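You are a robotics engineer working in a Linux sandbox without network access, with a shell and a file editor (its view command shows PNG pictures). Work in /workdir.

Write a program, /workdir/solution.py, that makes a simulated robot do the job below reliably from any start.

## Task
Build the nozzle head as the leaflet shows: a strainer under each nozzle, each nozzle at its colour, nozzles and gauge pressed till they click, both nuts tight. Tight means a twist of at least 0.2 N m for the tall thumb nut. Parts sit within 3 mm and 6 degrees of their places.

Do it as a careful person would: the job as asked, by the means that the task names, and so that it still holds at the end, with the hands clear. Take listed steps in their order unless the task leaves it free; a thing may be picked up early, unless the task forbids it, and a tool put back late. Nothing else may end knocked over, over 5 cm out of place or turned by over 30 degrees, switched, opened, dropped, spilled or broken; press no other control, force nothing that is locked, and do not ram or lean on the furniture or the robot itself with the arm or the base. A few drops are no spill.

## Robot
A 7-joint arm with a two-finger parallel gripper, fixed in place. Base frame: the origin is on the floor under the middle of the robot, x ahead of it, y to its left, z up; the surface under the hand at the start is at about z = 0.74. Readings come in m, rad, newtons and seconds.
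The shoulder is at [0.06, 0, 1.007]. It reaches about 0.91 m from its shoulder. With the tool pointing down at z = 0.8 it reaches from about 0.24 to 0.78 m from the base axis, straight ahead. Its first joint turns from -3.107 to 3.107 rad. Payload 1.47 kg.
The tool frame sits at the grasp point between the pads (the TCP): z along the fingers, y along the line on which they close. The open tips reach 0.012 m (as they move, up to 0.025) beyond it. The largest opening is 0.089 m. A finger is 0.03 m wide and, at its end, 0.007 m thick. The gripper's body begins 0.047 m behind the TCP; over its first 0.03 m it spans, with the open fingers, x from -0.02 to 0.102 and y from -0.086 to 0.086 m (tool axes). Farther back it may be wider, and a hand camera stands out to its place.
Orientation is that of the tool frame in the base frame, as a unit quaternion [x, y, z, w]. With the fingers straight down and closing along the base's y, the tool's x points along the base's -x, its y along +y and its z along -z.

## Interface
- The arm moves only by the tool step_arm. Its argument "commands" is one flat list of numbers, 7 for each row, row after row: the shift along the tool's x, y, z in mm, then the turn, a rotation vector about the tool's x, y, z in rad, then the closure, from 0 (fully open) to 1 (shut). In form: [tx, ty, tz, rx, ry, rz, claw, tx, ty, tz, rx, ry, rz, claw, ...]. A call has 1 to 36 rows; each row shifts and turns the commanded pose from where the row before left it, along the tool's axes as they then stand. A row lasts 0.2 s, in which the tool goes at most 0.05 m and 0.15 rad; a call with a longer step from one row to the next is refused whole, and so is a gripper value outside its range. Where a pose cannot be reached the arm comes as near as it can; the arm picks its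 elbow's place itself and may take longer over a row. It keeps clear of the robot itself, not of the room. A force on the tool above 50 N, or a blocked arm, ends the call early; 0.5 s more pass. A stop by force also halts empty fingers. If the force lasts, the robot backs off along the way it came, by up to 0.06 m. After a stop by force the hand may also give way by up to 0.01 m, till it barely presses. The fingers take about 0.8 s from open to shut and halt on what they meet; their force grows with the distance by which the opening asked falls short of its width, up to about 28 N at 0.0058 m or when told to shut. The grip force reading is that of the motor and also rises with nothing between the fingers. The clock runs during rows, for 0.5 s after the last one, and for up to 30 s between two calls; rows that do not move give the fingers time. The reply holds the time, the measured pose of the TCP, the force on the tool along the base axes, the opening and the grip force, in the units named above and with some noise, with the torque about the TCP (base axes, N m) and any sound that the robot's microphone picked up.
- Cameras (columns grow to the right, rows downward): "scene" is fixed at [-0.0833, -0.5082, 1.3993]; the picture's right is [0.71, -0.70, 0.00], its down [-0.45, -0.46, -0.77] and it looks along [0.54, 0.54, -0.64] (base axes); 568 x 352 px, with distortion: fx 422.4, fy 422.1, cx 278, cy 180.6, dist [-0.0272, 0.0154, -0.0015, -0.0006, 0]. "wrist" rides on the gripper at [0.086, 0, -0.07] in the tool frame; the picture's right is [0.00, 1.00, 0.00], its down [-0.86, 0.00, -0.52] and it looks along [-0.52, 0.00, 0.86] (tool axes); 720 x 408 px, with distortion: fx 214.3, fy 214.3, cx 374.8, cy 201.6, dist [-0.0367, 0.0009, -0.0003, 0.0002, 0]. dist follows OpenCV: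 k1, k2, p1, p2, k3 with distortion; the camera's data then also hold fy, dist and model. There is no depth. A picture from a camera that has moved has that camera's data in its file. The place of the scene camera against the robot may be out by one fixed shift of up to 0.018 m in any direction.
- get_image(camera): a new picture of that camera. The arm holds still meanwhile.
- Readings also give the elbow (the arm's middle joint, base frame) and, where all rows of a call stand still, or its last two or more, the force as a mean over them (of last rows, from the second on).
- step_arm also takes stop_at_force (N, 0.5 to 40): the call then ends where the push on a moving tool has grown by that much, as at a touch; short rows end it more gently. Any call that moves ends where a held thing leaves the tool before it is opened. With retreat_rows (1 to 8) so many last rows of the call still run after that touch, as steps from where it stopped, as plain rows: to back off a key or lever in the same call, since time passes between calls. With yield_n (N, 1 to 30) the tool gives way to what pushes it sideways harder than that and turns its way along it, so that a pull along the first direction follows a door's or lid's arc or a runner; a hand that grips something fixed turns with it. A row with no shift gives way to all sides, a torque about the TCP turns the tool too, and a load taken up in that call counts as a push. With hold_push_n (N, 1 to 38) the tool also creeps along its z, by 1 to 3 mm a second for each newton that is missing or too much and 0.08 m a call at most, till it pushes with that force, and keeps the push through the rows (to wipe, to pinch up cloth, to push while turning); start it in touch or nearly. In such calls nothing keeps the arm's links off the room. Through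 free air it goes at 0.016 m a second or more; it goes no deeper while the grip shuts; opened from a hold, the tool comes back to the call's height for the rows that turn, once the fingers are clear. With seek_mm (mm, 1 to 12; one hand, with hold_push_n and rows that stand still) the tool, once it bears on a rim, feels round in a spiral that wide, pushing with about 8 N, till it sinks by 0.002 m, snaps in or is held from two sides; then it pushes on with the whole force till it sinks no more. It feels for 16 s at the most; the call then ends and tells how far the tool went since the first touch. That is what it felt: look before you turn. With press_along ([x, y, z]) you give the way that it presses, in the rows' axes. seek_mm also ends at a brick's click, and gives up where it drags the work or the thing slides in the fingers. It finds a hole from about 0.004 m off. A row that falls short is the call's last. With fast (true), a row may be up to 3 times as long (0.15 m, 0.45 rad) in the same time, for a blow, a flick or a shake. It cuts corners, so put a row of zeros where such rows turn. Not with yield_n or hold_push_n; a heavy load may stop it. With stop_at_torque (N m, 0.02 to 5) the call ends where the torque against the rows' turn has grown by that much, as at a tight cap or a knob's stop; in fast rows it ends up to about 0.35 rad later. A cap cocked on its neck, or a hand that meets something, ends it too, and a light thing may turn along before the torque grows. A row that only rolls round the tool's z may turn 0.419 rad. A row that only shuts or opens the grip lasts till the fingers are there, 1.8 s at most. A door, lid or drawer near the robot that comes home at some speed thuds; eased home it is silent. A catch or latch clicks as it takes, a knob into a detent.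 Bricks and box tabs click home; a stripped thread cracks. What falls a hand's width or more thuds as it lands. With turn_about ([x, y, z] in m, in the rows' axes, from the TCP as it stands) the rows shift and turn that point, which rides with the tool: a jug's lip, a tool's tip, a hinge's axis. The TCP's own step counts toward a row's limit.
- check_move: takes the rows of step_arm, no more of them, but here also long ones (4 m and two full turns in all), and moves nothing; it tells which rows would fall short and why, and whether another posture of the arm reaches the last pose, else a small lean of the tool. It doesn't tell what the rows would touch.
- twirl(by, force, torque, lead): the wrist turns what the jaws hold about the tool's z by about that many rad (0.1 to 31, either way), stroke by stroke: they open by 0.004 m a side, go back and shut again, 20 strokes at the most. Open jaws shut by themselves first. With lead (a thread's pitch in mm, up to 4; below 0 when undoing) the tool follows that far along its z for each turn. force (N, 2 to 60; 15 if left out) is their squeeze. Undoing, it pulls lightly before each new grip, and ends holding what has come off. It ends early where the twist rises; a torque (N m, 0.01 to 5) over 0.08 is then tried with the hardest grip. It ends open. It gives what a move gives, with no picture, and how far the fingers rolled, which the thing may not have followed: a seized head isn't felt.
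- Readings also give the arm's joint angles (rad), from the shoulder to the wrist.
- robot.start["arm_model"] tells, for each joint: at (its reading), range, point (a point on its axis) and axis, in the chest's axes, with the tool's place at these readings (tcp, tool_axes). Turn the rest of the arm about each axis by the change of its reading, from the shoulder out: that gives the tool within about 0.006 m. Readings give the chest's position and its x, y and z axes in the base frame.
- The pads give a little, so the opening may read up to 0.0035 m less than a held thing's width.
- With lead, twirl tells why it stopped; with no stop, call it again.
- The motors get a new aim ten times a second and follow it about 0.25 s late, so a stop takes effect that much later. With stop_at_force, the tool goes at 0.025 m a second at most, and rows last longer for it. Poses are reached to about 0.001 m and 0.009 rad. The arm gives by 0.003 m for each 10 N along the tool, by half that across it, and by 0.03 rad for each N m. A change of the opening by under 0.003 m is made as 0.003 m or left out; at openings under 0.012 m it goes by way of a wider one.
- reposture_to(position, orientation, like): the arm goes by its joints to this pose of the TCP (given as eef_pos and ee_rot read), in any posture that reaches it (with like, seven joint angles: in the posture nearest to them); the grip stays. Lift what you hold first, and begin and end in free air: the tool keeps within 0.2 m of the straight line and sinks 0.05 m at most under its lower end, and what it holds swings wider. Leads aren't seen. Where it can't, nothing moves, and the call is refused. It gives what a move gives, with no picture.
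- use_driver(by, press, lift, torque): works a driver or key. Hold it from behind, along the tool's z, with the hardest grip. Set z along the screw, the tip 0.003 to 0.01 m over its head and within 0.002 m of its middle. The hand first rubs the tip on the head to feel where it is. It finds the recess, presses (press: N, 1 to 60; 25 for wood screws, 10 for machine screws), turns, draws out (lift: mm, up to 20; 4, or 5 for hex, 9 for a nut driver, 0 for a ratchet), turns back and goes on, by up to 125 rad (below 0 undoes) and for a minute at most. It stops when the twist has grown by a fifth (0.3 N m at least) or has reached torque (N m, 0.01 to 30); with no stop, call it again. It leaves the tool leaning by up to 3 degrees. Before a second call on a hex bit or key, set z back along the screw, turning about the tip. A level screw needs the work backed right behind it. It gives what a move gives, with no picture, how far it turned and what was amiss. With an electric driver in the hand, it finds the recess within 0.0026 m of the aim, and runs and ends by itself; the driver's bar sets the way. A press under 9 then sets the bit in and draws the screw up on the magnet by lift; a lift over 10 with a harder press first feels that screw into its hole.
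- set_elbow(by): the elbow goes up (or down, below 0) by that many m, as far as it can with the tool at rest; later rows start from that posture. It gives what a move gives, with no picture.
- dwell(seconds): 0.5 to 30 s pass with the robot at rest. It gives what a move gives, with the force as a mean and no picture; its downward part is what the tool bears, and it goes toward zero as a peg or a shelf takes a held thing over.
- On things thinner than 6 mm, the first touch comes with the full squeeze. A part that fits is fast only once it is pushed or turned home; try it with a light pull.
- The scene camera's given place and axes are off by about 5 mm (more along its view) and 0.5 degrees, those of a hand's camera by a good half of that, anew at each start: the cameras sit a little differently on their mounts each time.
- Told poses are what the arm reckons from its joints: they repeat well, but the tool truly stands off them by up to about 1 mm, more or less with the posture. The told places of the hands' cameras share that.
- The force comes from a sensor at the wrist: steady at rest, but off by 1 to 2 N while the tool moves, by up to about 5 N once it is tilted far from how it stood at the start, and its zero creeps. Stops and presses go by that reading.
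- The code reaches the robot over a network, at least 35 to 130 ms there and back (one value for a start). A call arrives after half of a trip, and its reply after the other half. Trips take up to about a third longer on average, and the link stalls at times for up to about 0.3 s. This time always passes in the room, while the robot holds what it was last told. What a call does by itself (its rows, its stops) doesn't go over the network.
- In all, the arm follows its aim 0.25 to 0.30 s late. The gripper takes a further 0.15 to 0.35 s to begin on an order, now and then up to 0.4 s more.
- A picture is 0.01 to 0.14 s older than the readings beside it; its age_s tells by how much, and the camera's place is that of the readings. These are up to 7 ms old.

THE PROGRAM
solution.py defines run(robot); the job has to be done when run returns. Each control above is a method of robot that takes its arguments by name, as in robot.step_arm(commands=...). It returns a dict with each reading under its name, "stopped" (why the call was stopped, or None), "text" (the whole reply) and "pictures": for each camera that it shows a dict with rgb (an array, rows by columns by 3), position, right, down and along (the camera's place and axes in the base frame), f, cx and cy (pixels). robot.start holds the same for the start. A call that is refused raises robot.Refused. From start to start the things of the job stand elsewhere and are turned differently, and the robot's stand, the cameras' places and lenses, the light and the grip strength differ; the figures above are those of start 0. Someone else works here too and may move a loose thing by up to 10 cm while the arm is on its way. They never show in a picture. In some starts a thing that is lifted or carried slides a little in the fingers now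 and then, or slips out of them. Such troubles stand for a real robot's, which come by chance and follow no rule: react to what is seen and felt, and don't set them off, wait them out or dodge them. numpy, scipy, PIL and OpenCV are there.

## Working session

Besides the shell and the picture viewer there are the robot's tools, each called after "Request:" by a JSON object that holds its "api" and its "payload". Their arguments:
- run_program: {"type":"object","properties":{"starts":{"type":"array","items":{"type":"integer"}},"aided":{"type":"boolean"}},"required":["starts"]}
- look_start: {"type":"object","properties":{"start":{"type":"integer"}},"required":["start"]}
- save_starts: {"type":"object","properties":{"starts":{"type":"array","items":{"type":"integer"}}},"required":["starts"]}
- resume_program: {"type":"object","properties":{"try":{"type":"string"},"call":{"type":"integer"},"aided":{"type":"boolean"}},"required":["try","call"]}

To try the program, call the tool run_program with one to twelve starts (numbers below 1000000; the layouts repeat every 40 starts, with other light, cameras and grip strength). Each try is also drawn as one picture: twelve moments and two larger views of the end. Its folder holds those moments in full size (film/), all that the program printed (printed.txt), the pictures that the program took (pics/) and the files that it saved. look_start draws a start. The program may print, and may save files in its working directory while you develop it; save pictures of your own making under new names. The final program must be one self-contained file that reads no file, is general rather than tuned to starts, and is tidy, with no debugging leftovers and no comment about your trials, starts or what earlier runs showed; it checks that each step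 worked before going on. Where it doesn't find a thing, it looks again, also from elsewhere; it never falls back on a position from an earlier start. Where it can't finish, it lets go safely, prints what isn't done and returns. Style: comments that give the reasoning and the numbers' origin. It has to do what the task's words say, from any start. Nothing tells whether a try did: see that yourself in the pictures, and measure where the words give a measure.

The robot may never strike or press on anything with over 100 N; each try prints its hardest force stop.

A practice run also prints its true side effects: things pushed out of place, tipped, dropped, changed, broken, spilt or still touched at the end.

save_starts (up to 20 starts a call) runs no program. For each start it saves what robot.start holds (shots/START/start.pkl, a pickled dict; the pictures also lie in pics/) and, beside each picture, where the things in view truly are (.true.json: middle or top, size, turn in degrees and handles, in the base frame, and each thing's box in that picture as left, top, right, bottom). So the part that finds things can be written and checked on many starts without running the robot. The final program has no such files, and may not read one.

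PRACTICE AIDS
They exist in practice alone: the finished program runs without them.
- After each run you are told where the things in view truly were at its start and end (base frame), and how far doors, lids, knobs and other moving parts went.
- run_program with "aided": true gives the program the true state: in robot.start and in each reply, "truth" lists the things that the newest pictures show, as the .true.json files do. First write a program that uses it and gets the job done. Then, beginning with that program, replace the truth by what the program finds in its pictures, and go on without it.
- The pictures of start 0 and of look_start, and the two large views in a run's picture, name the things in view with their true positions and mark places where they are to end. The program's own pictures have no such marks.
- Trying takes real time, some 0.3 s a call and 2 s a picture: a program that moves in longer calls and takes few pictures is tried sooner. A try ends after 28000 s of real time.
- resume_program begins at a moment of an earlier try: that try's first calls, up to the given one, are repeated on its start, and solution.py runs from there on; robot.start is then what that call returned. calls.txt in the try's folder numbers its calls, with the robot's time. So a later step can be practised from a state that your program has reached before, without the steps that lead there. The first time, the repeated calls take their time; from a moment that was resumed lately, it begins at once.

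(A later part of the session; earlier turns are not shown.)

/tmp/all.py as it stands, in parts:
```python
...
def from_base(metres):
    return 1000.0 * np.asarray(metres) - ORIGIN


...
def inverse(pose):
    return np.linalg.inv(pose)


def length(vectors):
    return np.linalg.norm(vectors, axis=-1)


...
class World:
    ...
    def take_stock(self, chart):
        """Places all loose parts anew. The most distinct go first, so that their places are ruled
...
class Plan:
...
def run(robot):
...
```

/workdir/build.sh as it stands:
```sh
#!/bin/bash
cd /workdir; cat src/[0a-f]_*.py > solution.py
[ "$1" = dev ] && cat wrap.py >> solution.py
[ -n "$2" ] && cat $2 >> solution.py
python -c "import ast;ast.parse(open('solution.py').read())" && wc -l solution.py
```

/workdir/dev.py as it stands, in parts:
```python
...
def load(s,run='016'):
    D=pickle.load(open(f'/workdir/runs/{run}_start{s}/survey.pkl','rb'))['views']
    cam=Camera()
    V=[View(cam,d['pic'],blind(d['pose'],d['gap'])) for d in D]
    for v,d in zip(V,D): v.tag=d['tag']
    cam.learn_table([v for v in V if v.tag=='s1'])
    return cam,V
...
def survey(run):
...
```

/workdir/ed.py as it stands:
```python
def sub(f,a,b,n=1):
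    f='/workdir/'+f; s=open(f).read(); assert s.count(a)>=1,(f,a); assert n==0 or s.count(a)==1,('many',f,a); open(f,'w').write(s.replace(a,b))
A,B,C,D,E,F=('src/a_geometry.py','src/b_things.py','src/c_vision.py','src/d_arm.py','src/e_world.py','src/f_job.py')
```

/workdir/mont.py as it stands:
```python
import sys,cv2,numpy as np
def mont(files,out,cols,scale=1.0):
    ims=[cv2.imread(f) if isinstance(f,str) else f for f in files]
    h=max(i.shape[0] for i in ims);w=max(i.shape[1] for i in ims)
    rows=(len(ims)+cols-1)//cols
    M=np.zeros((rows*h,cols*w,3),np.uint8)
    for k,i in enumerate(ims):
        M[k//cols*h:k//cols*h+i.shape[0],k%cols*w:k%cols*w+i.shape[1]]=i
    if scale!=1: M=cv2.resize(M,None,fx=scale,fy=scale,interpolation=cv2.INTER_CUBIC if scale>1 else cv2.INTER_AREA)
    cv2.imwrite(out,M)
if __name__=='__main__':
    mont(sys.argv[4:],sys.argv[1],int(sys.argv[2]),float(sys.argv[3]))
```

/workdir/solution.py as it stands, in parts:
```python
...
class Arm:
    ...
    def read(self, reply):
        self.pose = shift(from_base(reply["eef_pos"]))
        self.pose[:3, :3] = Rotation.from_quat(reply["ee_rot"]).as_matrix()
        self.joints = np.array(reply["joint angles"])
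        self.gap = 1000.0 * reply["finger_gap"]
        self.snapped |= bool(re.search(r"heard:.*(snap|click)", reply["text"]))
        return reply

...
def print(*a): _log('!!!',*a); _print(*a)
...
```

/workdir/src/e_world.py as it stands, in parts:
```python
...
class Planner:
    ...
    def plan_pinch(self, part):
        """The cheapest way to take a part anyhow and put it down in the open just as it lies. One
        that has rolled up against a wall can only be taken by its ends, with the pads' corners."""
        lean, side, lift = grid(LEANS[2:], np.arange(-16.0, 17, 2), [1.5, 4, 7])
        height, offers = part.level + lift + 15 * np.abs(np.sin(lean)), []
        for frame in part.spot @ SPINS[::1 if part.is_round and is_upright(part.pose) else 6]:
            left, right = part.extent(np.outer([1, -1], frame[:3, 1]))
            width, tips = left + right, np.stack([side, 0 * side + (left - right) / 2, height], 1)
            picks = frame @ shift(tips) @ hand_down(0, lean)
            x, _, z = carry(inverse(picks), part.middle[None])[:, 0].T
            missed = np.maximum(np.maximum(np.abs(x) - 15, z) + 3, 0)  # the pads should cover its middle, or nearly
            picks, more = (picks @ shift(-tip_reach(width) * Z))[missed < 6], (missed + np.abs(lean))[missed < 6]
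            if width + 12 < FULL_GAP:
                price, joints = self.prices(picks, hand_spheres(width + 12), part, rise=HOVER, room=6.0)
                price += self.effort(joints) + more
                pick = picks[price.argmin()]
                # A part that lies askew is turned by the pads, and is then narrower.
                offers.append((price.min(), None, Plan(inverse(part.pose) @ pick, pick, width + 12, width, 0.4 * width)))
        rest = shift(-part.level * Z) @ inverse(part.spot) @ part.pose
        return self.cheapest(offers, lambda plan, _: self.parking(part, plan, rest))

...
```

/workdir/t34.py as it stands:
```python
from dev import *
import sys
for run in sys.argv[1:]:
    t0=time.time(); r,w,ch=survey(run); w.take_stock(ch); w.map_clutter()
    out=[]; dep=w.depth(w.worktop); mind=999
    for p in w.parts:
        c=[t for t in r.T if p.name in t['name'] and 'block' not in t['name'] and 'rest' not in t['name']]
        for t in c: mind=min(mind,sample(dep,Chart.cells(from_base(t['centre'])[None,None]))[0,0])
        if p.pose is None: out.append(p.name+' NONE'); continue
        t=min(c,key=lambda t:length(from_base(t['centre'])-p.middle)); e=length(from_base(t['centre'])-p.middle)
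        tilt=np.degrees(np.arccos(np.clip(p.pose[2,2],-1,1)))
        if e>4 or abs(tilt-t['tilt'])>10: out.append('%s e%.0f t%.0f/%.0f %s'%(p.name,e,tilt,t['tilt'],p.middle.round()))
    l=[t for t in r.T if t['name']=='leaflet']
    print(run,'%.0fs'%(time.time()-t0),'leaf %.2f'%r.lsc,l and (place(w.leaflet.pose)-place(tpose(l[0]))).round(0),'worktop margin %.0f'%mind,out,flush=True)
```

View /tmp/a.png

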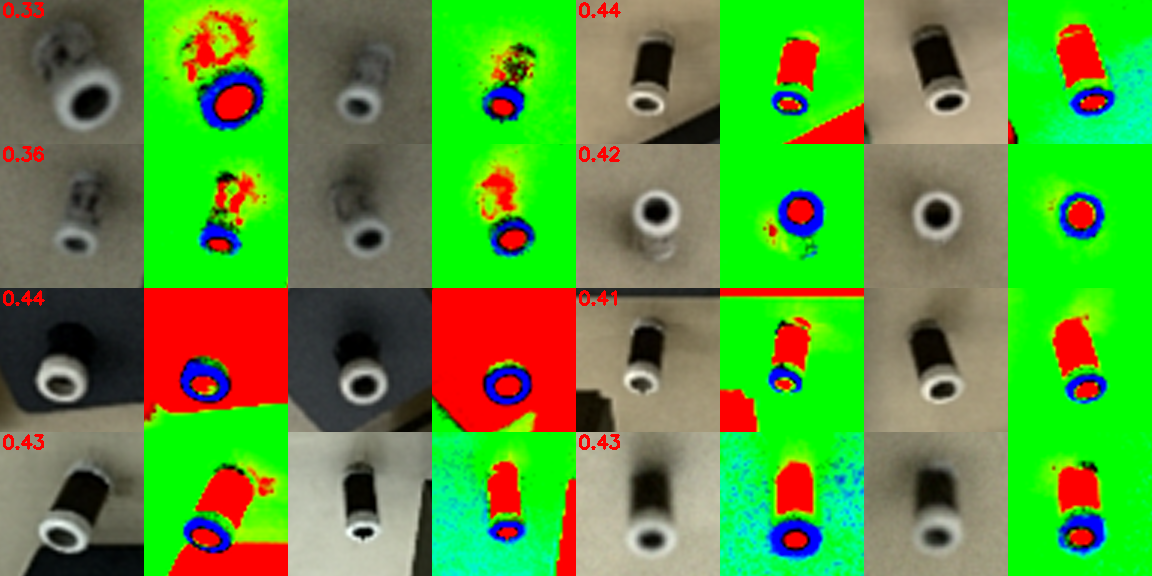

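```bash
cd /workdir && export OMP_NUM_THREADS=1 OPENBLAS_NUM_THREADS=1; cat > src/0_head.py <<'EOF'
"""Builds the nozzle head in the leaflet's order: four strainers, four nozzles at their colours, the
keeper plate, two thumb nuts and the gauge.

The hand camera surveys the table, finds the bar, calibrates itself on it and reads its labels. Each
part is then looked at again from near by, stood up or brought nearer if need be, and fitted by feel.
A step counts as done when the part shows on its seat, its click is heard or its torque is reached.
After any trouble the hand is emptied, and the part is looked for anew.
"""

EOF
./build.sh; awk 'length>120{print FILENAME": "FNR": "length}' src/*.py; python - <<'EOF'
import ast,re,collections
s=open('/workdir/solution.py').read(); t=ast.parse(s)
names=set()
for n in ast.walk(t):
    if isinstance(n,(ast.FunctionDef,ast.ClassDef)): names.add(n.name)
    elif isinstance(n,ast.Name) and isinstance(n.ctx,ast.Store): names.add(n.id)
    elif isinstance(n,ast.Attribute) and isinstance(n.ctx,ast.Store): names.add(n.attr)
    elif isinstance(n,ast.arg): names.add(n.arg)
    elif isinstance(n,ast.alias): names.add(n.asname or n.name)
print([n for n in names if len(re.findall(r'\b'+re.escape(n)+r'\b',s))<2])
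for f in ast.walk(t):
    if isinstance(f,ast.FunctionDef):
        st={n.id for n in ast.walk(f) if isinstance(n,ast.Name) and isinstance(n.ctx,ast.Store)}|{a.arg for a in f.args.args}
        ld={n.id for n in ast.walk(f) if isinstance(n,ast.Name) and isinstance(n.ctx,ast.Load)}
        u=st-ld-{'_','self','cls'}
        if u: print(f.name,u)
EOF
(timeout 560 python t34.py 027_start10 027_start13 027_start24 027_start25 027_start29 027_start30 026_start8 026_start9 026_start14 024_start35 & timeout 560 python t34.py 027_start31 027_start32 027_start34 027_start37 027_start38 027_start16 026_start21 026_start22 026_start23 025_start7; wait)
```

```text
1962 solution.py
src/e_world.py: 471: 121
['run']
027_start10 163s leaf 0.53 [2. 2. 0.] worktop margin 64 []
027_start31 170s leaf 0.85 [-0. -0.  0.] worktop margin 75 []
027_start32 161s leaf 0.60 [2. 2. 0.] worktop margin 37 []
027_start13 188s leaf 0.75 [-2.  4.  0.] worktop margin 42 ['strainer e4 t0/0 [548. 357.  13.]']
027_start34 131s leaf 0.13 [3. 4. 0.] worktop margin 69 []
027_start24 137s leaf 0.73 [-1.  1.  0.] worktop margin 73 []
```

```bash
cd /workdir && export OMP_NUM_THREADS=1 OPENBLAS_NUM_THREADS=1; uptime; cat > t93.py <<'EOF'
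from dev import *
import cProfile,pstats
t0=time.time(); r,w,ch=survey('027_start24'); print(time.time()-t0)
cProfile.run('w.take_stock(ch)','/tmp/prof'); pstats.Stats('/tmp/prof').sort_stats('cumtime').print_stats(14)
EOF
python t93.py | grep -v "^$" | cut -c1-130; grep -h "^calls" runs/027*/printed.txt | head -12
```

```text
 03:55:31 up 12:03,  0 users,  load average: 2.39, 2.62, 2.27
17.95208716392517
Fri Dec 25 03:58:02 2026    /tmp/prof
         30042928 function calls (29533289 primitive calls) in 131.918 seconds
   Ordered by: cumulative time
   List reduced from 238 to 14 due to restriction <14>
   ncalls  tottime  percall  cumtime  percall filename:lineno(function)
        1    0.000    0.000  131.918  131.918 {built-in method builtins.exec}
        1    0.000    0.000  131.918  131.918 <string>:1(<module>)
        1    0.000    0.000  131.918  131.918 /tmp/all.py:1128(take_stock)
        8    0.004    0.001  131.918   16.490 /tmp/all.py:1101(sightings)
459610/1127    0.267    0.000  129.275    0.115 {built-in method builtins.sorted}
       81    0.001    0.000  129.274    1.596 /tmp/all.py:1117(<genexpr>)
       73    0.024    0.000  129.274    1.771 /tmp/all.py:637(recognise)
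     1168    0.383    0.000   97.420    0.083 /tmp/all.py:599(align)
    26556    0.786    0.000   94.330    0.004 /tmp/all.py:592(likeness)
    26556    5.664    0.000   43.417    0.002 /tmp/all.py:561(template)
      300    0.005    0.000   40.600    0.135 /tmp/all.py:615(settle)
    40482   12.552    0.000   32.025    0.001 /tmp/all.py:126(cast)
      245    0.496    0.002   31.578    0.129 /tmp/all.py:522(refine)
    71677   14.474    0.000   27.602    0.000 /tmp/all.py:468(project)
calls 676 sim 1161 real 2853 cpu 476
calls 527 sim 1046 real 3057 cpu 754
calls 727 sim 1678 real 3212 cpu 349
calls 535 sim 1220 real 2675 cpu 257
calls 769 sim 1611 real 3092 cpu 257
calls 438 sim 842 real 2668 cpu 630
calls 504 sim 1037 real 2906 cpu 647
calls 794 sim 1654 real 3072 cpu 259
calls 973 sim 2164 real 4285 cpu 544
calls 687 sim 1457 real 3017 cpu 334
calls 993 sim 2131 real 4635 cpu 1386
calls 613 sim 1044 real 2333 cpu 313
```

```bash
cd /workdir && python - <<'EOF'
from ed import *
sub(E,'''                # A part that lies askew is turned by the pads, and is then narrower.
                offers.append((price.min(), None, Plan(inverse(part.pose) @ pick, pick, width + 12, width, 0.4 * width)))
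''','''                slack = 0.4 * width  # a part that lies askew is turned by the pads, and is then narrower
                offers.append((price.min(), None, Plan(inverse(part.pose) @ pick, pick, width + 12, width, slack)))
''')
EOF
export OMP_NUM_THREADS=1 OPENBLAS_NUM_THREADS=1; python t16.py 0 35 | cut -c1-300; ./build.sh dev
```

```text
0 26s st F3.0(0) | st F3.0(0) | st F3.0(0) | st F3.3(0) | re S4.1(-20,58,t19) F1.4(0) | gr S4.2(-20,58,t19) F1.6(0) | bl S4.5(-20,58,t19) F1.6(0) | ye S8.1(0,0,t97) S4.3(-20,58,t19) F1.6(0) | ke F3.3(0) | th F1.5(0) sweep5 j-2.3! | th F1.3(0) sweep5 j-2.4! | ga F1.0(0)
35 24s st F3.2(0) | st F4.9(-20) | st F3.2(0) | st F3.1(0) | re S4.2(58,-31,t8) F1.6(0) | gr S4.0(58,-31,t8) F1.6(0) | bl S7.7(-20,58,t19) F1.6(0) | ye S4.1(-20,58,t19) F1.6(0) | ke F8.9(-10)! | th F1.5(0) sweep5 j-2.5! | th F4.2(0) sweep4 j-2.4! | ga F2.0(20)
2036 solution.py
```

Request:
{"api": "run_program", "payload": {"starts": [100,101,102,103,104,105,106,107,108,109,113,115], "aided": true}}

```text
start 100: the program ran to its end; ended at 1281 s after 590 calls; force stops 0; side effects: none; picture: runs/028_start100/film.png
truly, at the start (base frame, m): manifold bar middle [0.388, 0.422, 0.776], turned -56.0 degrees; thimble strainer middle [0.15, 0.763, 0.753], turned -87.0 degrees; thimble strainer middle [0.339, 0.643, 0.753], turned 17.0 degrees; thimble strainer middle [0.232, 0.595, 0.761], turned -45.0 degrees; keeper plate middle [0.591, 0.226, 0.756], turned -46.0 degrees; green nozzle middle [0.118, 0.425, 0.751], turned 171.0 degrees; red nozzle middle [0.11, 0.617, 0.751], turned -12.0 degrees; blue nozzle middle [0.22, 0.389, 0.751], turned -150.0 degrees; yellow nozzle middle [0.009, 0.488, 0.751], turned 63.0 degrees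; tall thumb nut middle [0.321, 0.195, 0.753], turned 99.0 degrees; tall thumb nut middle [0.408, 0.104, 0.753], turned 148.0 degrees; test gauge middle [0.513, -0.019, 0.76], turned 10.0 degrees; gauge block middle [0.513, 0.047, 0.751], turned -56.0 degrees; keeper plate rest middle [0.591, 0.226, 0.746], turned -46.0 degrees
truly, at the end (base frame, m): manifold bar middle [0.387, 0.421, 0.776], turned -56.0 degrees; keeper plate middle [0.378, 0.434, 0.792], turned -57.0 degrees; green nozzle middle [0.348, 0.48, 0.803], turned -2.0 degrees; red nozzle middle [0.368, 0.45, 0.803], turned -39.0 degrees; blue nozzle middle [0.388, 0.42, 0.803], turned -157.0 degrees; yellow nozzle middle [0.408, 0.39, 0.803], turned -129.0 degrees; tall thumb nut middle [0.43, 0.357, 0.809], turned 71.0 degrees; tall thumb nut middle [0.326, 0.513, 0.809], turned 177.0 degrees; test gauge middle [0.459, 0.314, 0.806], turned -157.0 degrees; keeper plate rest middle [0.591, 0.226, 0.746], turned -46.0 degrees; gauge block middle [0.513, 0.047, 0.751], turned -56.0 degrees; leaflet middle [0.576, 0.499, 0.873], turned -46.0 degrees
The nozzle head is built.
calls 590 sim 1281 real 2410 cpu 211

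start 101: the program ran to its end; ended at 1236 s after 550 calls; force stops 0; side effects: none; picture: runs/028_start101/film.png
truly, at the start (base frame, m): manifold bar middle [0.377, 0.343, 0.776], turned -161.0 degrees; thimble strainer middle [0.123, 0.674, 0.753], turned 156.0 degrees; thimble strainer middle [0.207, 0.716, 0.761], turned -63.0 degrees; thimble strainer middle [0.111, 0.533, 0.753], turned 39.0 degrees; thimble strainer middle [0.301, 0.601, 0.753], turned 36.0 degrees; keeper plate middle [0.586, 0.23, 0.756], turned -55.0 degrees; green nozzle middle [0.134, 0.367, 0.751], turned -158.0 degrees; red nozzle middle [0.045, 0.636, 0.751], turned -8.0 degrees; blue nozzle middle [0.179, 0.566, 0.751], turned -108.0 degrees; yellow nozzle middle [0.06, 0.442, 0.751], turned -144.0 degrees; tall thumb nut middle [0.41, 0.187, 0.753], turned -18.0 degrees; tall thumb nut middle [0.485, 0.126, 0.753], turned -29.0 degrees; test gauge middle [0.65, 0.057, 0.76], turned 5.0 degrees; leaflet middle [0.538, 0.623, 0.873], turned -43.0 degrees; strainer block middle [0.216, 0.697, 0.748], turned -63.0 degrees; keeper plate rest middle [0.586, 0.23, 0.746], turned -55.0 degrees
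truly, at the end (base frame, m): manifold bar middle [0.373, 0.343, 0.776], turned -164.0 degrees; keeper plate middle [0.39, 0.348, 0.792], turned 17.0 degrees; green nozzle middle [0.442, 0.363, 0.803], turned -88.0 degrees; red nozzle middle [0.407, 0.352, 0.803], turned 146.0 degrees; blue nozzle middle [0.373, 0.342, 0.803], turned 76.0 degrees; yellow nozzle middle [0.338, 0.332, 0.803], turned -119.0 degrees; tall thumb nut middle [0.48, 0.374, 0.809], turned -66.0 degrees; tall thumb nut middle [0.3, 0.321, 0.809], turned 18.0 degrees; test gauge middle [0.25, 0.306, 0.806], turned 36.0 degrees; keeper plate rest middle [0.586, 0.23, 0.746], turned -55.0 degrees; gauge block middle [0.548, 0.109, 0.751], turned -45.0 degrees; leaflet middle [0.538, 0.623, 0.873], turned -43.0 degrees
The nozzle head is built.
calls 550 sim 1236 real 2388 cpu 193

start 102: the program ran to its end; ended at 1340 s after 560 calls; force stops 0; side effects: none; picture: runs/028_start102/film.png
truly, at the start (base frame, m): manifold bar middle [0.461, 0.2, 0.776], turned -9.0 degrees; thimble strainer middle [0.605, 0.553, 0.753], turned -44.0 degrees; thimble strainer middle [0.718, 0.43, 0.753], turned 149.0 degrees; thimble strainer middle [0.651, 0.389, 0.753], turned 152.0 degrees; thimble strainer middle [0.577, 0.29, 0.753], turned 111.0 degrees; keeper plate middle [0.554, -0.061, 0.756], turned -53.0 degrees; green nozzle middle [0.527, 0.299, 0.751], turned -37.0 degrees; red nozzle middle [0.367, 0.454, 0.751], turned -54.0 degrees; blue nozzle middle [0.463, 0.315, 0.751], turned -20.0 degrees; yellow nozzle middle [0.445, 0.447, 0.751], turned 143.0 degrees; tall thumb nut middle [0.344, -0.024, 0.753], turned -121.0 degrees; tall thumb nut middle [0.448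, 0.057, 0.753], turned 90.0 degrees; test gauge middle [0.576, -0.23, 0.76], turned -134.0 degrees; strainer block middle [0.535, 0.42, 0.748], turned -90.0 degrees; leaflet middle [0.775, 0.135, 0.873], turned -84.0 degrees
truly, at the end (base frame, m): manifold bar middle [0.461, 0.2, 0.776], turned -9.0 degrees; keeper plate middle [0.444, 0.203, 0.792], turned -9.0 degrees; green nozzle middle [0.391, 0.211, 0.803], turned -100.0 degrees; red nozzle middle [0.427, 0.205, 0.803], turned 81.0 degrees; blue nozzle middle [0.462, 0.2, 0.803], turned 126.0 degrees; yellow nozzle middle [0.498, 0.194, 0.803], turned 97.0 degrees; tall thumb nut middle [0.537, 0.188, 0.809], turned -87.0 degrees; tall thumb nut middle [0.352, 0.217, 0.809], turned 45.0 degrees; test gauge middle [0.589, 0.18, 0.806], turned 157.0 degrees; keeper plate rest middle [0.554, -0.061, 0.746], turned -53.0 degrees; leaflet middle [0.775, 0.135, 0.873], turned -84.0 degrees; strainer block middle [0.535, 0.42, 0.748], turned -90.0 degrees; gauge block middle [0.415, -0.21, 0.751], turned -90.0 degrees
The nozzle head is built.
calls 560 sim 1340 real 2697 cpu 217

start 103: the program ran to its end; ended at 1227 s after 542 calls; force stops 0; side effects: none; picture: runs/028_start103/film.png
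truly, at the start (base frame, m): manifold bar middle [0.465, 0.094, 0.776], turned -3.0 degrees; thimble strainer middle [0.366, 0.435, 0.753], turned 158.0 degrees; thimble strainer middle [0.488, 0.303, 0.753], turned 51.0 degrees; thimble strainer middle [0.443, 0.178, 0.753], turned -177.0 degrees; thimble strainer middle [0.473, 0.174, 0.753], turned -37.0 degrees; keeper plate middle [0.535, -0.188, 0.756], turned -100.0 degrees; green nozzle middle [0.397, 0.275, 0.751], turned -156.0 degrees; red nozzle middle [0.401, 0.362, 0.751], turned -67.0 degrees; blue nozzle middle [0.377, 0.211, 0.751], turned -32.0 degrees; yellow nozzle middle [0.343, 0.344, 0.751], turned -65.0 degrees; tall thumb nut middle [0.338, -0.002, 0.753], turned -133.0 degrees; tall thumb nut middle [0.322, -0.191, 0.753], turned 136.0 degrees; test gauge middle [0.318, -0.281, 0.76], turned -68.0 degrees; strainer block middle [0.535, 0.32, 0.748], turned -90.0 degrees; leaflet middle [0.763, 0.038, 0.873], turned -97.0 degrees; keeper plate rest middle [0.535, -0.188, 0.746], turned -100.0 degrees
truly, at the end (base frame, m): manifold bar middle [0.465, 0.094, 0.776], turned -2.0 degrees; keeper plate middle [0.449, 0.094, 0.792], turned -2.0 degrees; green nozzle middle [0.394, 0.096, 0.803], turned -137.0 degrees; red nozzle middle [0.43, 0.095, 0.803], turned 121.0 degrees; blue nozzle middle [0.466, 0.094, 0.803], turned -174.0 degrees; yellow nozzle middle [0.502, 0.092, 0.803], turned 163.0 degrees; tall thumb nut middle [0.542, 0.091, 0.809], turned -171.0 degrees; tall thumb nut middle [0.354, 0.098, 0.809], turned -153.0 degrees; test gauge middle [0.594, 0.089, 0.806], turned 64.0 degrees; leaflet middle [0.763, 0.038, 0.873], turned -97.0 degrees; keeper plate rest middle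 [0.535, -0.188, 0.746], turned -100.0 degrees; strainer block middle [0.535, 0.32, 0.748], turned -90.0 degrees; gauge block middle [0.415, -0.31, 0.751], turned -90.0 degrees
The nozzle head is built.
calls 542 sim 1227 real 2414 cpu 194

start 104: the program ran to its end; ended at 1281 s after 589 calls; force stops 0; side effects: none; picture: runs/028_start104/film.png
truly, at the start (base frame, m): manifold bar middle [0.176, 0.43, 0.776], turned 131.0 degrees; thimble strainer middle [0.259, 0.703, 0.753], turned 116.0 degrees; thimble strainer middle [0.31, 0.792, 0.753], turned 111.0 degrees; thimble strainer middle [0.241, 0.573, 0.753], turned 9.0 degrees; thimble strainer middle [0.267, 0.631, 0.761], turned -45.0 degrees; keeper plate middle [0.633, 0.279, 0.756], turned -45.0 degrees; green nozzle middle [0.164, 0.605, 0.751], turned 124.0 degrees; red nozzle middle [0.116, 0.75, 0.751], turned -131.0 degrees; blue nozzle middle [0.324, 0.485, 0.751], turned 126.0 degrees; yellow nozzle middle [0.093, 0.644, 0.751], turned 108.0 degrees; tall thumb nut middle [0.461, 0.418, 0.753], turned 84.0 degrees; tall thumb nut middle [0.44, 0.259, 0.753], turned -12.0 degrees; test gauge middle [0.623, 0.189, 0.76], turned -103.0 degrees; keeper plate rest middle [0.633, 0.279, 0.746], turned -45.0 degrees; gauge block middle [0.583, 0.145, 0.751], turned -45.0 degrees; leaflet middle [0.557, 0.62, 0.873], turned -57.0 degrees
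truly, at the end (base frame, m): manifold bar middle [0.173, 0.427, 0.776], turned 136.0 degrees; keeper plate middle [0.185, 0.416, 0.792], turned -44.0 degrees; green nozzle middle [0.224, 0.378, 0.803], turned 40.0 degrees; red nozzle middle [0.198, 0.403, 0.803], turned 27.0 degrees; blue nozzle middle [0.172, 0.428, 0.803], turned 48.0 degrees; yellow nozzle middle [0.147, 0.453, 0.803], turned 13.0 degrees; tall thumb nut middle [0.118, 0.481, 0.809], turned 130.0 degrees; tall thumb nut middle [0.252, 0.35, 0.809], turned -72.0 degrees; test gauge middle [0.081, 0.517, 0.806], turned -105.0 degrees; strainer block middle [0.223, 0.675, 0.748], turned -45.0 degrees
Trying again: the strainer has slipped.
The nozzle head is built.
calls 589 sim 1281 real 2498 cpu 225

start 105: the program ran to its end; ended at 1269 s after 589 calls; force stops 0; side effects: none; picture: runs/028_start105/film.png
truly, at the start (base frame, m): manifold bar middle [0.527, 0.092, 0.776], turned 73.0 degrees; thimble strainer middle [0.602, 0.408, 0.753], turned 74.0 degrees; thimble strainer middle [0.491, 0.35, 0.753], turned -40.0 degrees; thimble strainer middle [0.467, 0.397, 0.753], turned 13.0 degrees; thimble strainer middle [0.479, 0.313, 0.753], turned 34.0 degrees; keeper plate middle [0.539, -0.203, 0.756], turned -71.0 degrees; green nozzle middle [0.418, 0.301, 0.751], turned 2.0 degrees; red nozzle middle [0.52, 0.495, 0.751], turned -82.0 degrees; blue nozzle middle [0.392, 0.206, 0.751], turned 5.0 degrees; yellow nozzle middle [0.358, 0.318, 0.751], turned 0.0 degrees; tall thumb nut middle [0.298, -0.057, 0.753], turned -37.0 degrees; tall thumb nut middle [0.309, -0.225, 0.753], turned -88.0 degrees; test gauge middle [0.305, -0.281, 0.76], turned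 -16.0 degrees; strainer block middle [0.535, 0.37, 0.748], turned -90.0 degrees
truly, at the end (base frame, m): manifold bar middle [0.525, 0.093, 0.776], turned 73.0 degrees; keeper plate middle [0.52, 0.077, 0.792], turned -107.0 degrees; green nozzle middle [0.504, 0.025, 0.803], turned -161.0 degrees; red nozzle middle [0.515, 0.06, 0.803], turned -100.0 degrees; blue nozzle middle [0.526, 0.094, 0.803], turned 132.0 degrees; yellow nozzle middle [0.537, 0.128, 0.803], turned 162.0 degrees; tall thumb nut middle [0.492, -0.013, 0.809], turned -71.0 degrees; tall thumb nut middle [0.548, 0.166, 0.809], turned 11.0 degrees; test gauge middle [0.564, 0.216, 0.806], turned 101.0 degrees; strainer block middle [0.535, 0.37, 0.748], turned -90.0 degrees; leaflet middle [0.767, 0.101, 0.873], turned -80.0 degrees
Trying again: the red nozzle has slipped.
The nozzle head is built.
calls 589 sim 1269 real 2426 cpu 202

start 106: the program ran to its end; ended at 1222 s after 550 calls; force stops 0; side effects: none; picture: runs/028_start106/film.png
truly, at the start (base frame, m): manifold bar middle [0.408, 0.159, 0.776], turned 28.0 degrees; thimble strainer middle [0.43, 0.563, 0.753], turned 17.0 degrees; thimble strainer middle [0.387, 0.389, 0.753], turned 153.0 degrees; thimble strainer middle [0.374, 0.431, 0.753], turned 156.0 degrees; thimble strainer middle [0.546, 0.415, 0.753], turned 161.0 degrees; keeper plate middle [0.469, -0.089, 0.756], turned -68.0 degrees; green nozzle middle [0.255, 0.322, 0.751], turned -146.0 degrees; red nozzle middle [0.422, 0.62, 0.751], turned -55.0 degrees; blue nozzle middle [0.344, 0.309, 0.751], turned 105.0 degrees; yellow nozzle middle [0.298, 0.48, 0.751], turned -17.0 degrees; tall thumb nut middle [0.373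, 0.012, 0.753], turned 173.0 degrees; tall thumb nut middle [0.266, -0.075, 0.753], turned -103.0 degrees; test gauge middle [0.275, -0.196, 0.754], turned 161.0 degrees; strainer block middle [0.485, 0.47, 0.748], turned -90.0 degrees
truly, at the end (base frame, m): manifold bar middle [0.407, 0.159, 0.776], turned 28.0 degrees; keeper plate middle [0.393, 0.151, 0.792], turned 28.0 degrees; green nozzle middle [0.345, 0.126, 0.803], turned -94.0 degrees; red nozzle middle [0.376, 0.143, 0.803], turned -76.0 degrees; blue nozzle middle [0.408, 0.16, 0.803], turned -58.0 degrees; yellow nozzle middle [0.44, 0.177, 0.803], turned 150.0 degrees; tall thumb nut middle [0.475, 0.195, 0.809], turned 110.0 degrees; tall thumb nut middle [0.309, 0.107, 0.809], turned -154.0 degrees; test gauge middle [0.521, 0.22, 0.806], turned 137.0 degrees; leaflet middle [0.681, 0.177, 0.873], turned -92.0 degrees; keeper plate rest middle [0.469, -0.089, 0.746], turned -68.0 degrees; strainer block middle [0.485, 0.47, 0.748], turned -90.0 degrees; gauge block middle [0.293, -0.148, 0.751], turned -97.0 degrees
The nozzle head is built.
calls 550 sim 1222 real 2383 cpu 207

start 107: the program ran to its end; ended at 1136 s after 544 calls; force stops 0; side effects: none; picture: runs/028_start107/film.png
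truly, at the start (base frame, m): manifold bar middle [0.445, 0.43, 0.776], turned -62.0 degrees; thimble strainer middle [0.208, 0.77, 0.753], turned -155.0 degrees; thimble strainer middle [0.314, 0.737, 0.753], turned 54.0 degrees; thimble strainer middle [0.364, 0.598, 0.753], turned -163.0 degrees; thimble strainer middle [0.206, 0.516, 0.753], turned 35.0 degrees; keeper plate middle [0.694, 0.214, 0.756], turned -34.0 degrees; green nozzle middle [0.147, 0.483, 0.751], turned 161.0 degrees; red nozzle middle [0.194, 0.613, 0.751], turned 41.0 degrees; blue nozzle middle [0.23, 0.365, 0.751], turned -37.0 degrees; yellow nozzle middle [0.126, 0.415, 0.751], turned -25.0 degrees; tall thumb nut middle [0.397, 0.31, 0.753], turned -56.0 degrees; tall thumb nut middle [0.642, 0.154, 0.753], turned -77.0 degrees; test gauge middle [0.443, 0.196, 0.76], turned -155.0 degrees; leaflet middle [0.61, 0.611, 0.873], turned -43.0 degrees; strainer block middle [0.258, 0.64, 0.748], turned -45.0 degrees; gauge block middle [0.466, 0.131, 0.751], turned -64.0 degrees
truly, at the end (base frame, m): manifold bar middle [0.446, 0.43, 0.776], turned -63.0 degrees; keeper plate middle [0.438, 0.445, 0.792], turned -63.0 degrees; green nozzle middle [0.413, 0.493, 0.803], turned -6.0 degrees; red nozzle middle [0.429, 0.461, 0.803], turned 89.0 degrees; blue nozzle middle [0.446, 0.429, 0.803], turned 77.0 degrees; yellow nozzle middle [0.463, 0.397, 0.803], turned 70.0 degrees; tall thumb nut middle [0.481, 0.362, 0.809], turned -84.0 degrees; test gauge middle [0.505, 0.316, 0.806], turned -134.0 degrees; gauge block middle [0.466, 0.131, 0.751], turned -64.0 degrees; keeper plate rest middle [0.694, 0.214, 0.746], turned -34.0 degrees
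The nozzle head is built.
calls 544 sim 1136 real 2411 cpu 210

start 108: the program ran to its end; ended at 1504 s after 723 calls; force stops 0; side effects: none; picture: runs/028_start108/film.png
truly, at the start (base frame, m): manifold bar middle [0.245, 0.454, 0.776], turned 27.0 degrees; thimble strainer middle [0.022, 0.71, 0.753], turned -92.0 degrees; thimble strainer middle [0.099, 0.615, 0.753], turned 15.0 degrees; thimble strainer middle [0.257, 0.712, 0.753], turned -47.0 degrees; thimble strainer middle [0.19, 0.692, 0.753], turned 58.0 degrees; keeper plate middle [0.507, 0.393, 0.756], turned -57.0 degrees; green nozzle middle [0.152, 0.573, 0.751], turned -111.0 degrees; red nozzle middle [-0.02, 0.763, 0.751], turned -154.0 degrees; blue nozzle middle [0.072, 0.559, 0.751], turned -163.0 degrees; yellow nozzle middle [0.03, 0.645, 0.751], turned -70.0 degrees; tall thumb nut middle [0.317, 0.342, 0.753], turned 179.0 degrees; tall thumb nut middle [0.306, 0.265, 0.753], turned -116.0 degrees; test gauge middle [0.344, 0.142, 0.76], turned -42.0 degrees; strainer block middle [0.117, 0.711, 0.748], turned -45.0 degrees
truly, at the end (base frame, m): manifold bar middle [0.243, 0.453, 0.776], turned 27.0 degrees; keeper plate middle [0.229, 0.445, 0.792], turned 27.0 degrees; green nozzle middle [0.18, 0.421, 0.803], turned 79.0 degrees; red nozzle middle [0.212, 0.437, 0.803], turned 145.0 degrees; blue nozzle middle [0.244, 0.453, 0.803], turned 72.0 degrees; yellow nozzle middle [0.276, 0.469, 0.803], turned -108.0 degrees; tall thumb nut middle [0.312, 0.487, 0.809], turned -147.0 degrees; tall thumb nut middle [0.144, 0.403, 0.809], turned -33.0 degrees; test gauge middle [0.359, 0.51, 0.806], turned 37.0 degrees; gauge block middle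 [0.392, 0.191, 0.751], turned -37.0 degrees; keeper plate rest middle [0.507, 0.393, 0.746], turned -57.0 degrees; leaflet middle [0.481, 0.666, 0.873], turned -47.0 degrees
Trying again: the strainer has slipped.
Trying again: the gauge has slipped.
Trying again: the gauge has slipped.
The nozzle head is built.
calls 723 sim 1504 real 2835 cpu 315

start 109: the program ran to its end; ended at 1155 s after 533 calls; force stops 0; side effects: none; picture: runs/028_start109/film.png
truly, at the start (base frame, m): manifold bar middle [0.394, 0.337, 0.776], turned -176.0 degrees; thimble strainer middle [0.074, 0.534, 0.753], turned 74.0 degrees; thimble strainer middle [0.383, 0.704, 0.753], turned -17.0 degrees; thimble strainer middle [0.27, 0.669, 0.753], turned -29.0 degrees; thimble strainer middle [0.359, 0.64, 0.753], turned -153.0 degrees; keeper plate middle [0.612, 0.204, 0.756], turned -50.0 degrees; green nozzle middle [0.264, 0.451, 0.751], turned -54.0 degrees; red nozzle middle [0.002, 0.546, 0.751], turned 86.0 degrees; blue nozzle middle [0.214, 0.424, 0.751], turned 86.0 degrees; yellow nozzle middle [0.123, 0.587, 0.751], turned 151.0 degrees; tall thumb nut middle [0.556, 0.166, 0.753], turned 41.0 degrees; tall thumb nut middle [0.422, 0.082, 0.753], turned -97.0 degrees; test gauge middle [0.622, -0.003, 0.76], turned -57.0 degrees; strainer block middle [0.223, 0.605, 0.748], turned -45.0 degrees
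truly, at the end (base frame, m): manifold bar middle [0.394, 0.336, 0.776], turned -177.0 degrees; keeper plate middle [0.411, 0.337, 0.792], turned 3.0 degrees; green nozzle middle [0.465, 0.341, 0.803], turned 107.0 degrees; red nozzle middle [0.429, 0.339, 0.803], turned -166.0 degrees; blue nozzle middle [0.394, 0.336, 0.803], turned -82.0 degrees; yellow nozzle middle [0.358, 0.334, 0.803], turned -92.0 degrees; tall thumb nut middle [0.505, 0.343, 0.809], turned 116.0 degrees; tall thumb nut middle [0.318, 0.332, 0.809], turned -4.0 degrees; test gauge middle [0.266, 0.329, 0.806], turned 36.0 degrees; strainer block middle [0.223, 0.605, 0.748], turned -45.0 degrees; leaflet middle [0.627, 0.469, 0.873], turned -45.0 degrees; keeper plate rest middle [0.612, 0.204, 0.746], turned -50.0 degrees
The nozzle head is built.
calls 533 sim 1155 real 2406 cpu 212

start 113: the program ran to its end; ended at 1277 s after 545 calls; force stops 0; side effects: none; picture: runs/028_start113/film.png
truly, at the start (base frame, m): manifold bar middle [0.445, 0.079, 0.776], turned 178.0 degrees; thimble strainer middle [0.38, 0.395, 0.753], turned -161.0 degrees; thimble strainer middle [0.724, 0.385, 0.753], turned 170.0 degrees; thimble strainer middle [0.664, 0.338, 0.753], turned 142.0 degrees; thimble strainer middle [0.488, 0.151, 0.753], turned 136.0 degrees; keeper plate middle [0.597, -0.093, 0.756], turned -98.0 degrees; green nozzle middle [0.552, 0.176, 0.751], turned 24.0 degrees; red nozzle middle [0.428, 0.512, 0.751], turned 41.0 degrees; blue nozzle middle [0.397, 0.183, 0.751], turned -14.0 degrees; yellow nozzle middle [0.328, 0.266, 0.751], turned -60.0 degrees; tall thumb nut middle [0.422, 0.002, 0.753], turned 2.0 degrees; tall thumb nut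 middle [0.345, -0.068, 0.753], turned 73.0 degrees; test gauge middle [0.326, -0.159, 0.76], turned -78.0 degrees; gauge block middle [0.415, -0.26, 0.751], turned -90.0 degrees; keeper plate rest middle [0.597, -0.093, 0.746], turned -98.0 degrees
truly, at the end (base frame, m): manifold bar middle [0.438, 0.078, 0.776], turned -180.0 degrees; keeper plate middle [0.454, 0.078, 0.792], turned 1.0 degrees; green nozzle middle [0.508, 0.078, 0.803], turned 83.0 degrees; red nozzle middle [0.473, 0.078, 0.803], turned -76.0 degrees; blue nozzle middle [0.437, 0.078, 0.803], turned 104.0 degrees; yellow nozzle middle [0.401, 0.078, 0.803], turned 106.0 degrees; tall thumb nut middle [0.549, 0.078, 0.809], turned 0.0 degrees; tall thumb nut middle [0.361, 0.077, 0.809], turned 26.0 degrees; test gauge middle [0.309, 0.077, 0.806], turned -8.0 degrees; keeper plate rest middle [0.597, -0.093, 0.746], turned -98.0 degrees; strainer block middle [0.535, 0.37, 0.748], turned -90.0 degrees; leaflet middle [0.776, 0.084, 0.873], turned -82.0 degrees; gauge block middle [0.415, -0.26, 0.751], turned -90.0 degrees
The nozzle head is built.
calls 545 sim 1277 real 2497 cpu 208

start 115: the program ran to its end; ended at 1302 s after 569 calls; force stops 0; side effects: none; picture: runs/028_start115/film.png
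truly, at the start (base frame, m): manifold bar middle [0.372, 0.043, 0.776], turned 178.0 degrees; thimble strainer middle [0.355, 0.603, 0.753], turned -28.0 degrees; thimble strainer middle [0.649, 0.423, 0.753], turned -116.0 degrees; thimble strainer middle [0.558, 0.44, 0.753], turned 112.0 degrees; thimble strainer middle [0.405, 0.341, 0.753], turned -137.0 degrees; keeper plate middle [0.477, -0.197, 0.756], turned -86.0 degrees; green nozzle middle [0.431, 0.277, 0.751], turned -67.0 degrees; red nozzle middle [0.365, 0.451, 0.751], turned -76.0 degrees; blue nozzle middle [0.286, 0.175, 0.751], turned -162.0 degrees; yellow nozzle middle [0.302, 0.333, 0.751], turned 134.0 degrees; tall thumb nut middle [0.333, -0.044, 0.753], turned -51.0 degrees; tall thumb nut middle [0.405, -0.044, 0.753], turned -112.0 degrees; test gauge middle [0.265, -0.168, 0.76], turned -42.0 degrees; leaflet middle [0.647, 0.148, 0.873], turned -92.0 degrees; strainer block middle [0.485, 0.42, 0.748], turned -90.0 degrees
truly, at the end (base frame, m): manifold bar middle [0.372, 0.043, 0.776], turned 178.0 degrees; keeper plate middle [0.389, 0.042, 0.792], turned -2.0 degrees; green nozzle middle [0.443, 0.04, 0.803], turned 99.0 degrees; red nozzle middle [0.407, 0.042, 0.803], turned 57.0 degrees; blue nozzle middle [0.371, 0.043, 0.803], turned 53.0 degrees; yellow nozzle middle [0.335, 0.044, 0.803], turned -134.0 degrees; tall thumb nut middle [0.483, 0.039, 0.809], turned -56.0 degrees; tall thumb nut middle [0.295, 0.045, 0.809], turned -86.0 degrees; test gauge middle [0.243, 0.047, 0.806], turned 56.0 degrees; leaflet middle [0.647, 0.148, 0.873], turned -92.0 degrees; keeper plate rest middle [0.477, -0.197, 0.746], turned -86.0 degrees; gauge block middle [0.365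, -0.21, 0.751], turned -90.0 degrees; strainer block middle [0.485, 0.42, 0.748], turned -90.0 degrees
Trying again: the gauge is no longer where it was.
The nozzle head is built.
calls 569 sim 1302 real 2525 cpu 210
```

```bash
cd /workdir && export OMP_NUM_THREADS=1 OPENBLAS_NUM_THREADS=1; cat > t94.py <<'EOF'
from dev import *
import os
C={0:[],180:[],90:[]}
for d in sorted(glob.glob('runs/02[678]_start*')):
    R=[r for r in pickle.load(open(d+'/rec.pkl','rb')) if not isinstance(r[2],str)]
    for n,r in enumerate(R):
        if r[0]=='get_image':
            eye=from_base(r[2]['pictures']['wrist']['position'])
            for t in r[2].get('truth',[]):
                if t['name']=='thimble strainer' and t['tilt'] in C and t['centre'][2]<.79:
                    c=from_base(t['centre']); C[t['tilt']].append((round(length(eye-c)),round(c[2]),round(np.degrees(np.arccos((eye-c)[2]/length(eye-c)))),d[5:],n,c,t))
for k in C: C[k].sort(key=lambda o:o[0]); print(k,len(C[k]),[o[:5] for o in C[k][:8]])
print(C[0][0][-1])
pickle.dump(C,open('/tmp/o94.pkl','wb'))
EOF
python t94.py
```

```text
0 17534 [(75, 47, 22, '027_start30', 301), (82, 47, 32, '026_start13', 134), (86, 47, 36, '027_start10', 381), (87, 47, 37, '026_start23', 263), (88, 47, 38, '026_start10', 191), (89, 47, 38, '027_start38', 391), (89, 47, 38, '028_start103', 282), (90, 47, 39, '028_start109', 238)]
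180 1156 [(96, 47, 43, '027_start37', 424), (106, 47, 23, '026_start23', 260), (111, 47, 31, '027_start30', 292), (112, 47, 5, '027_start30', 190), (114, 47, 39, '027_start37', 785), (115, 47, 13, '027_start30', 338), (116, 47, 19, '027_start25', 564), (116, 47, 40, '027_start37', 545)]
90 1261 [(98, 48, 27, '026_start16', 371), (118, 48, 43, '026_start16', 386), (118, 6, 19, '027_start32', 229), (136, 6, 35, '027_start37', 424), (137, 6, 19, '027_start34', 153), (141, 48, 20, '026_start16', 111), (142, 6, 13, '027_start32', 292), (145, 6, 27, '027_start32', 171)]
{'name': 'thimble strainer', 'centre': [0.242, 0.549, 0.787], 'size': [0.012, 0.012, 0.026], 'yaw': 40.0, 'tilt': 0, 'foot_top_z': [0.774, 0.8]}
```

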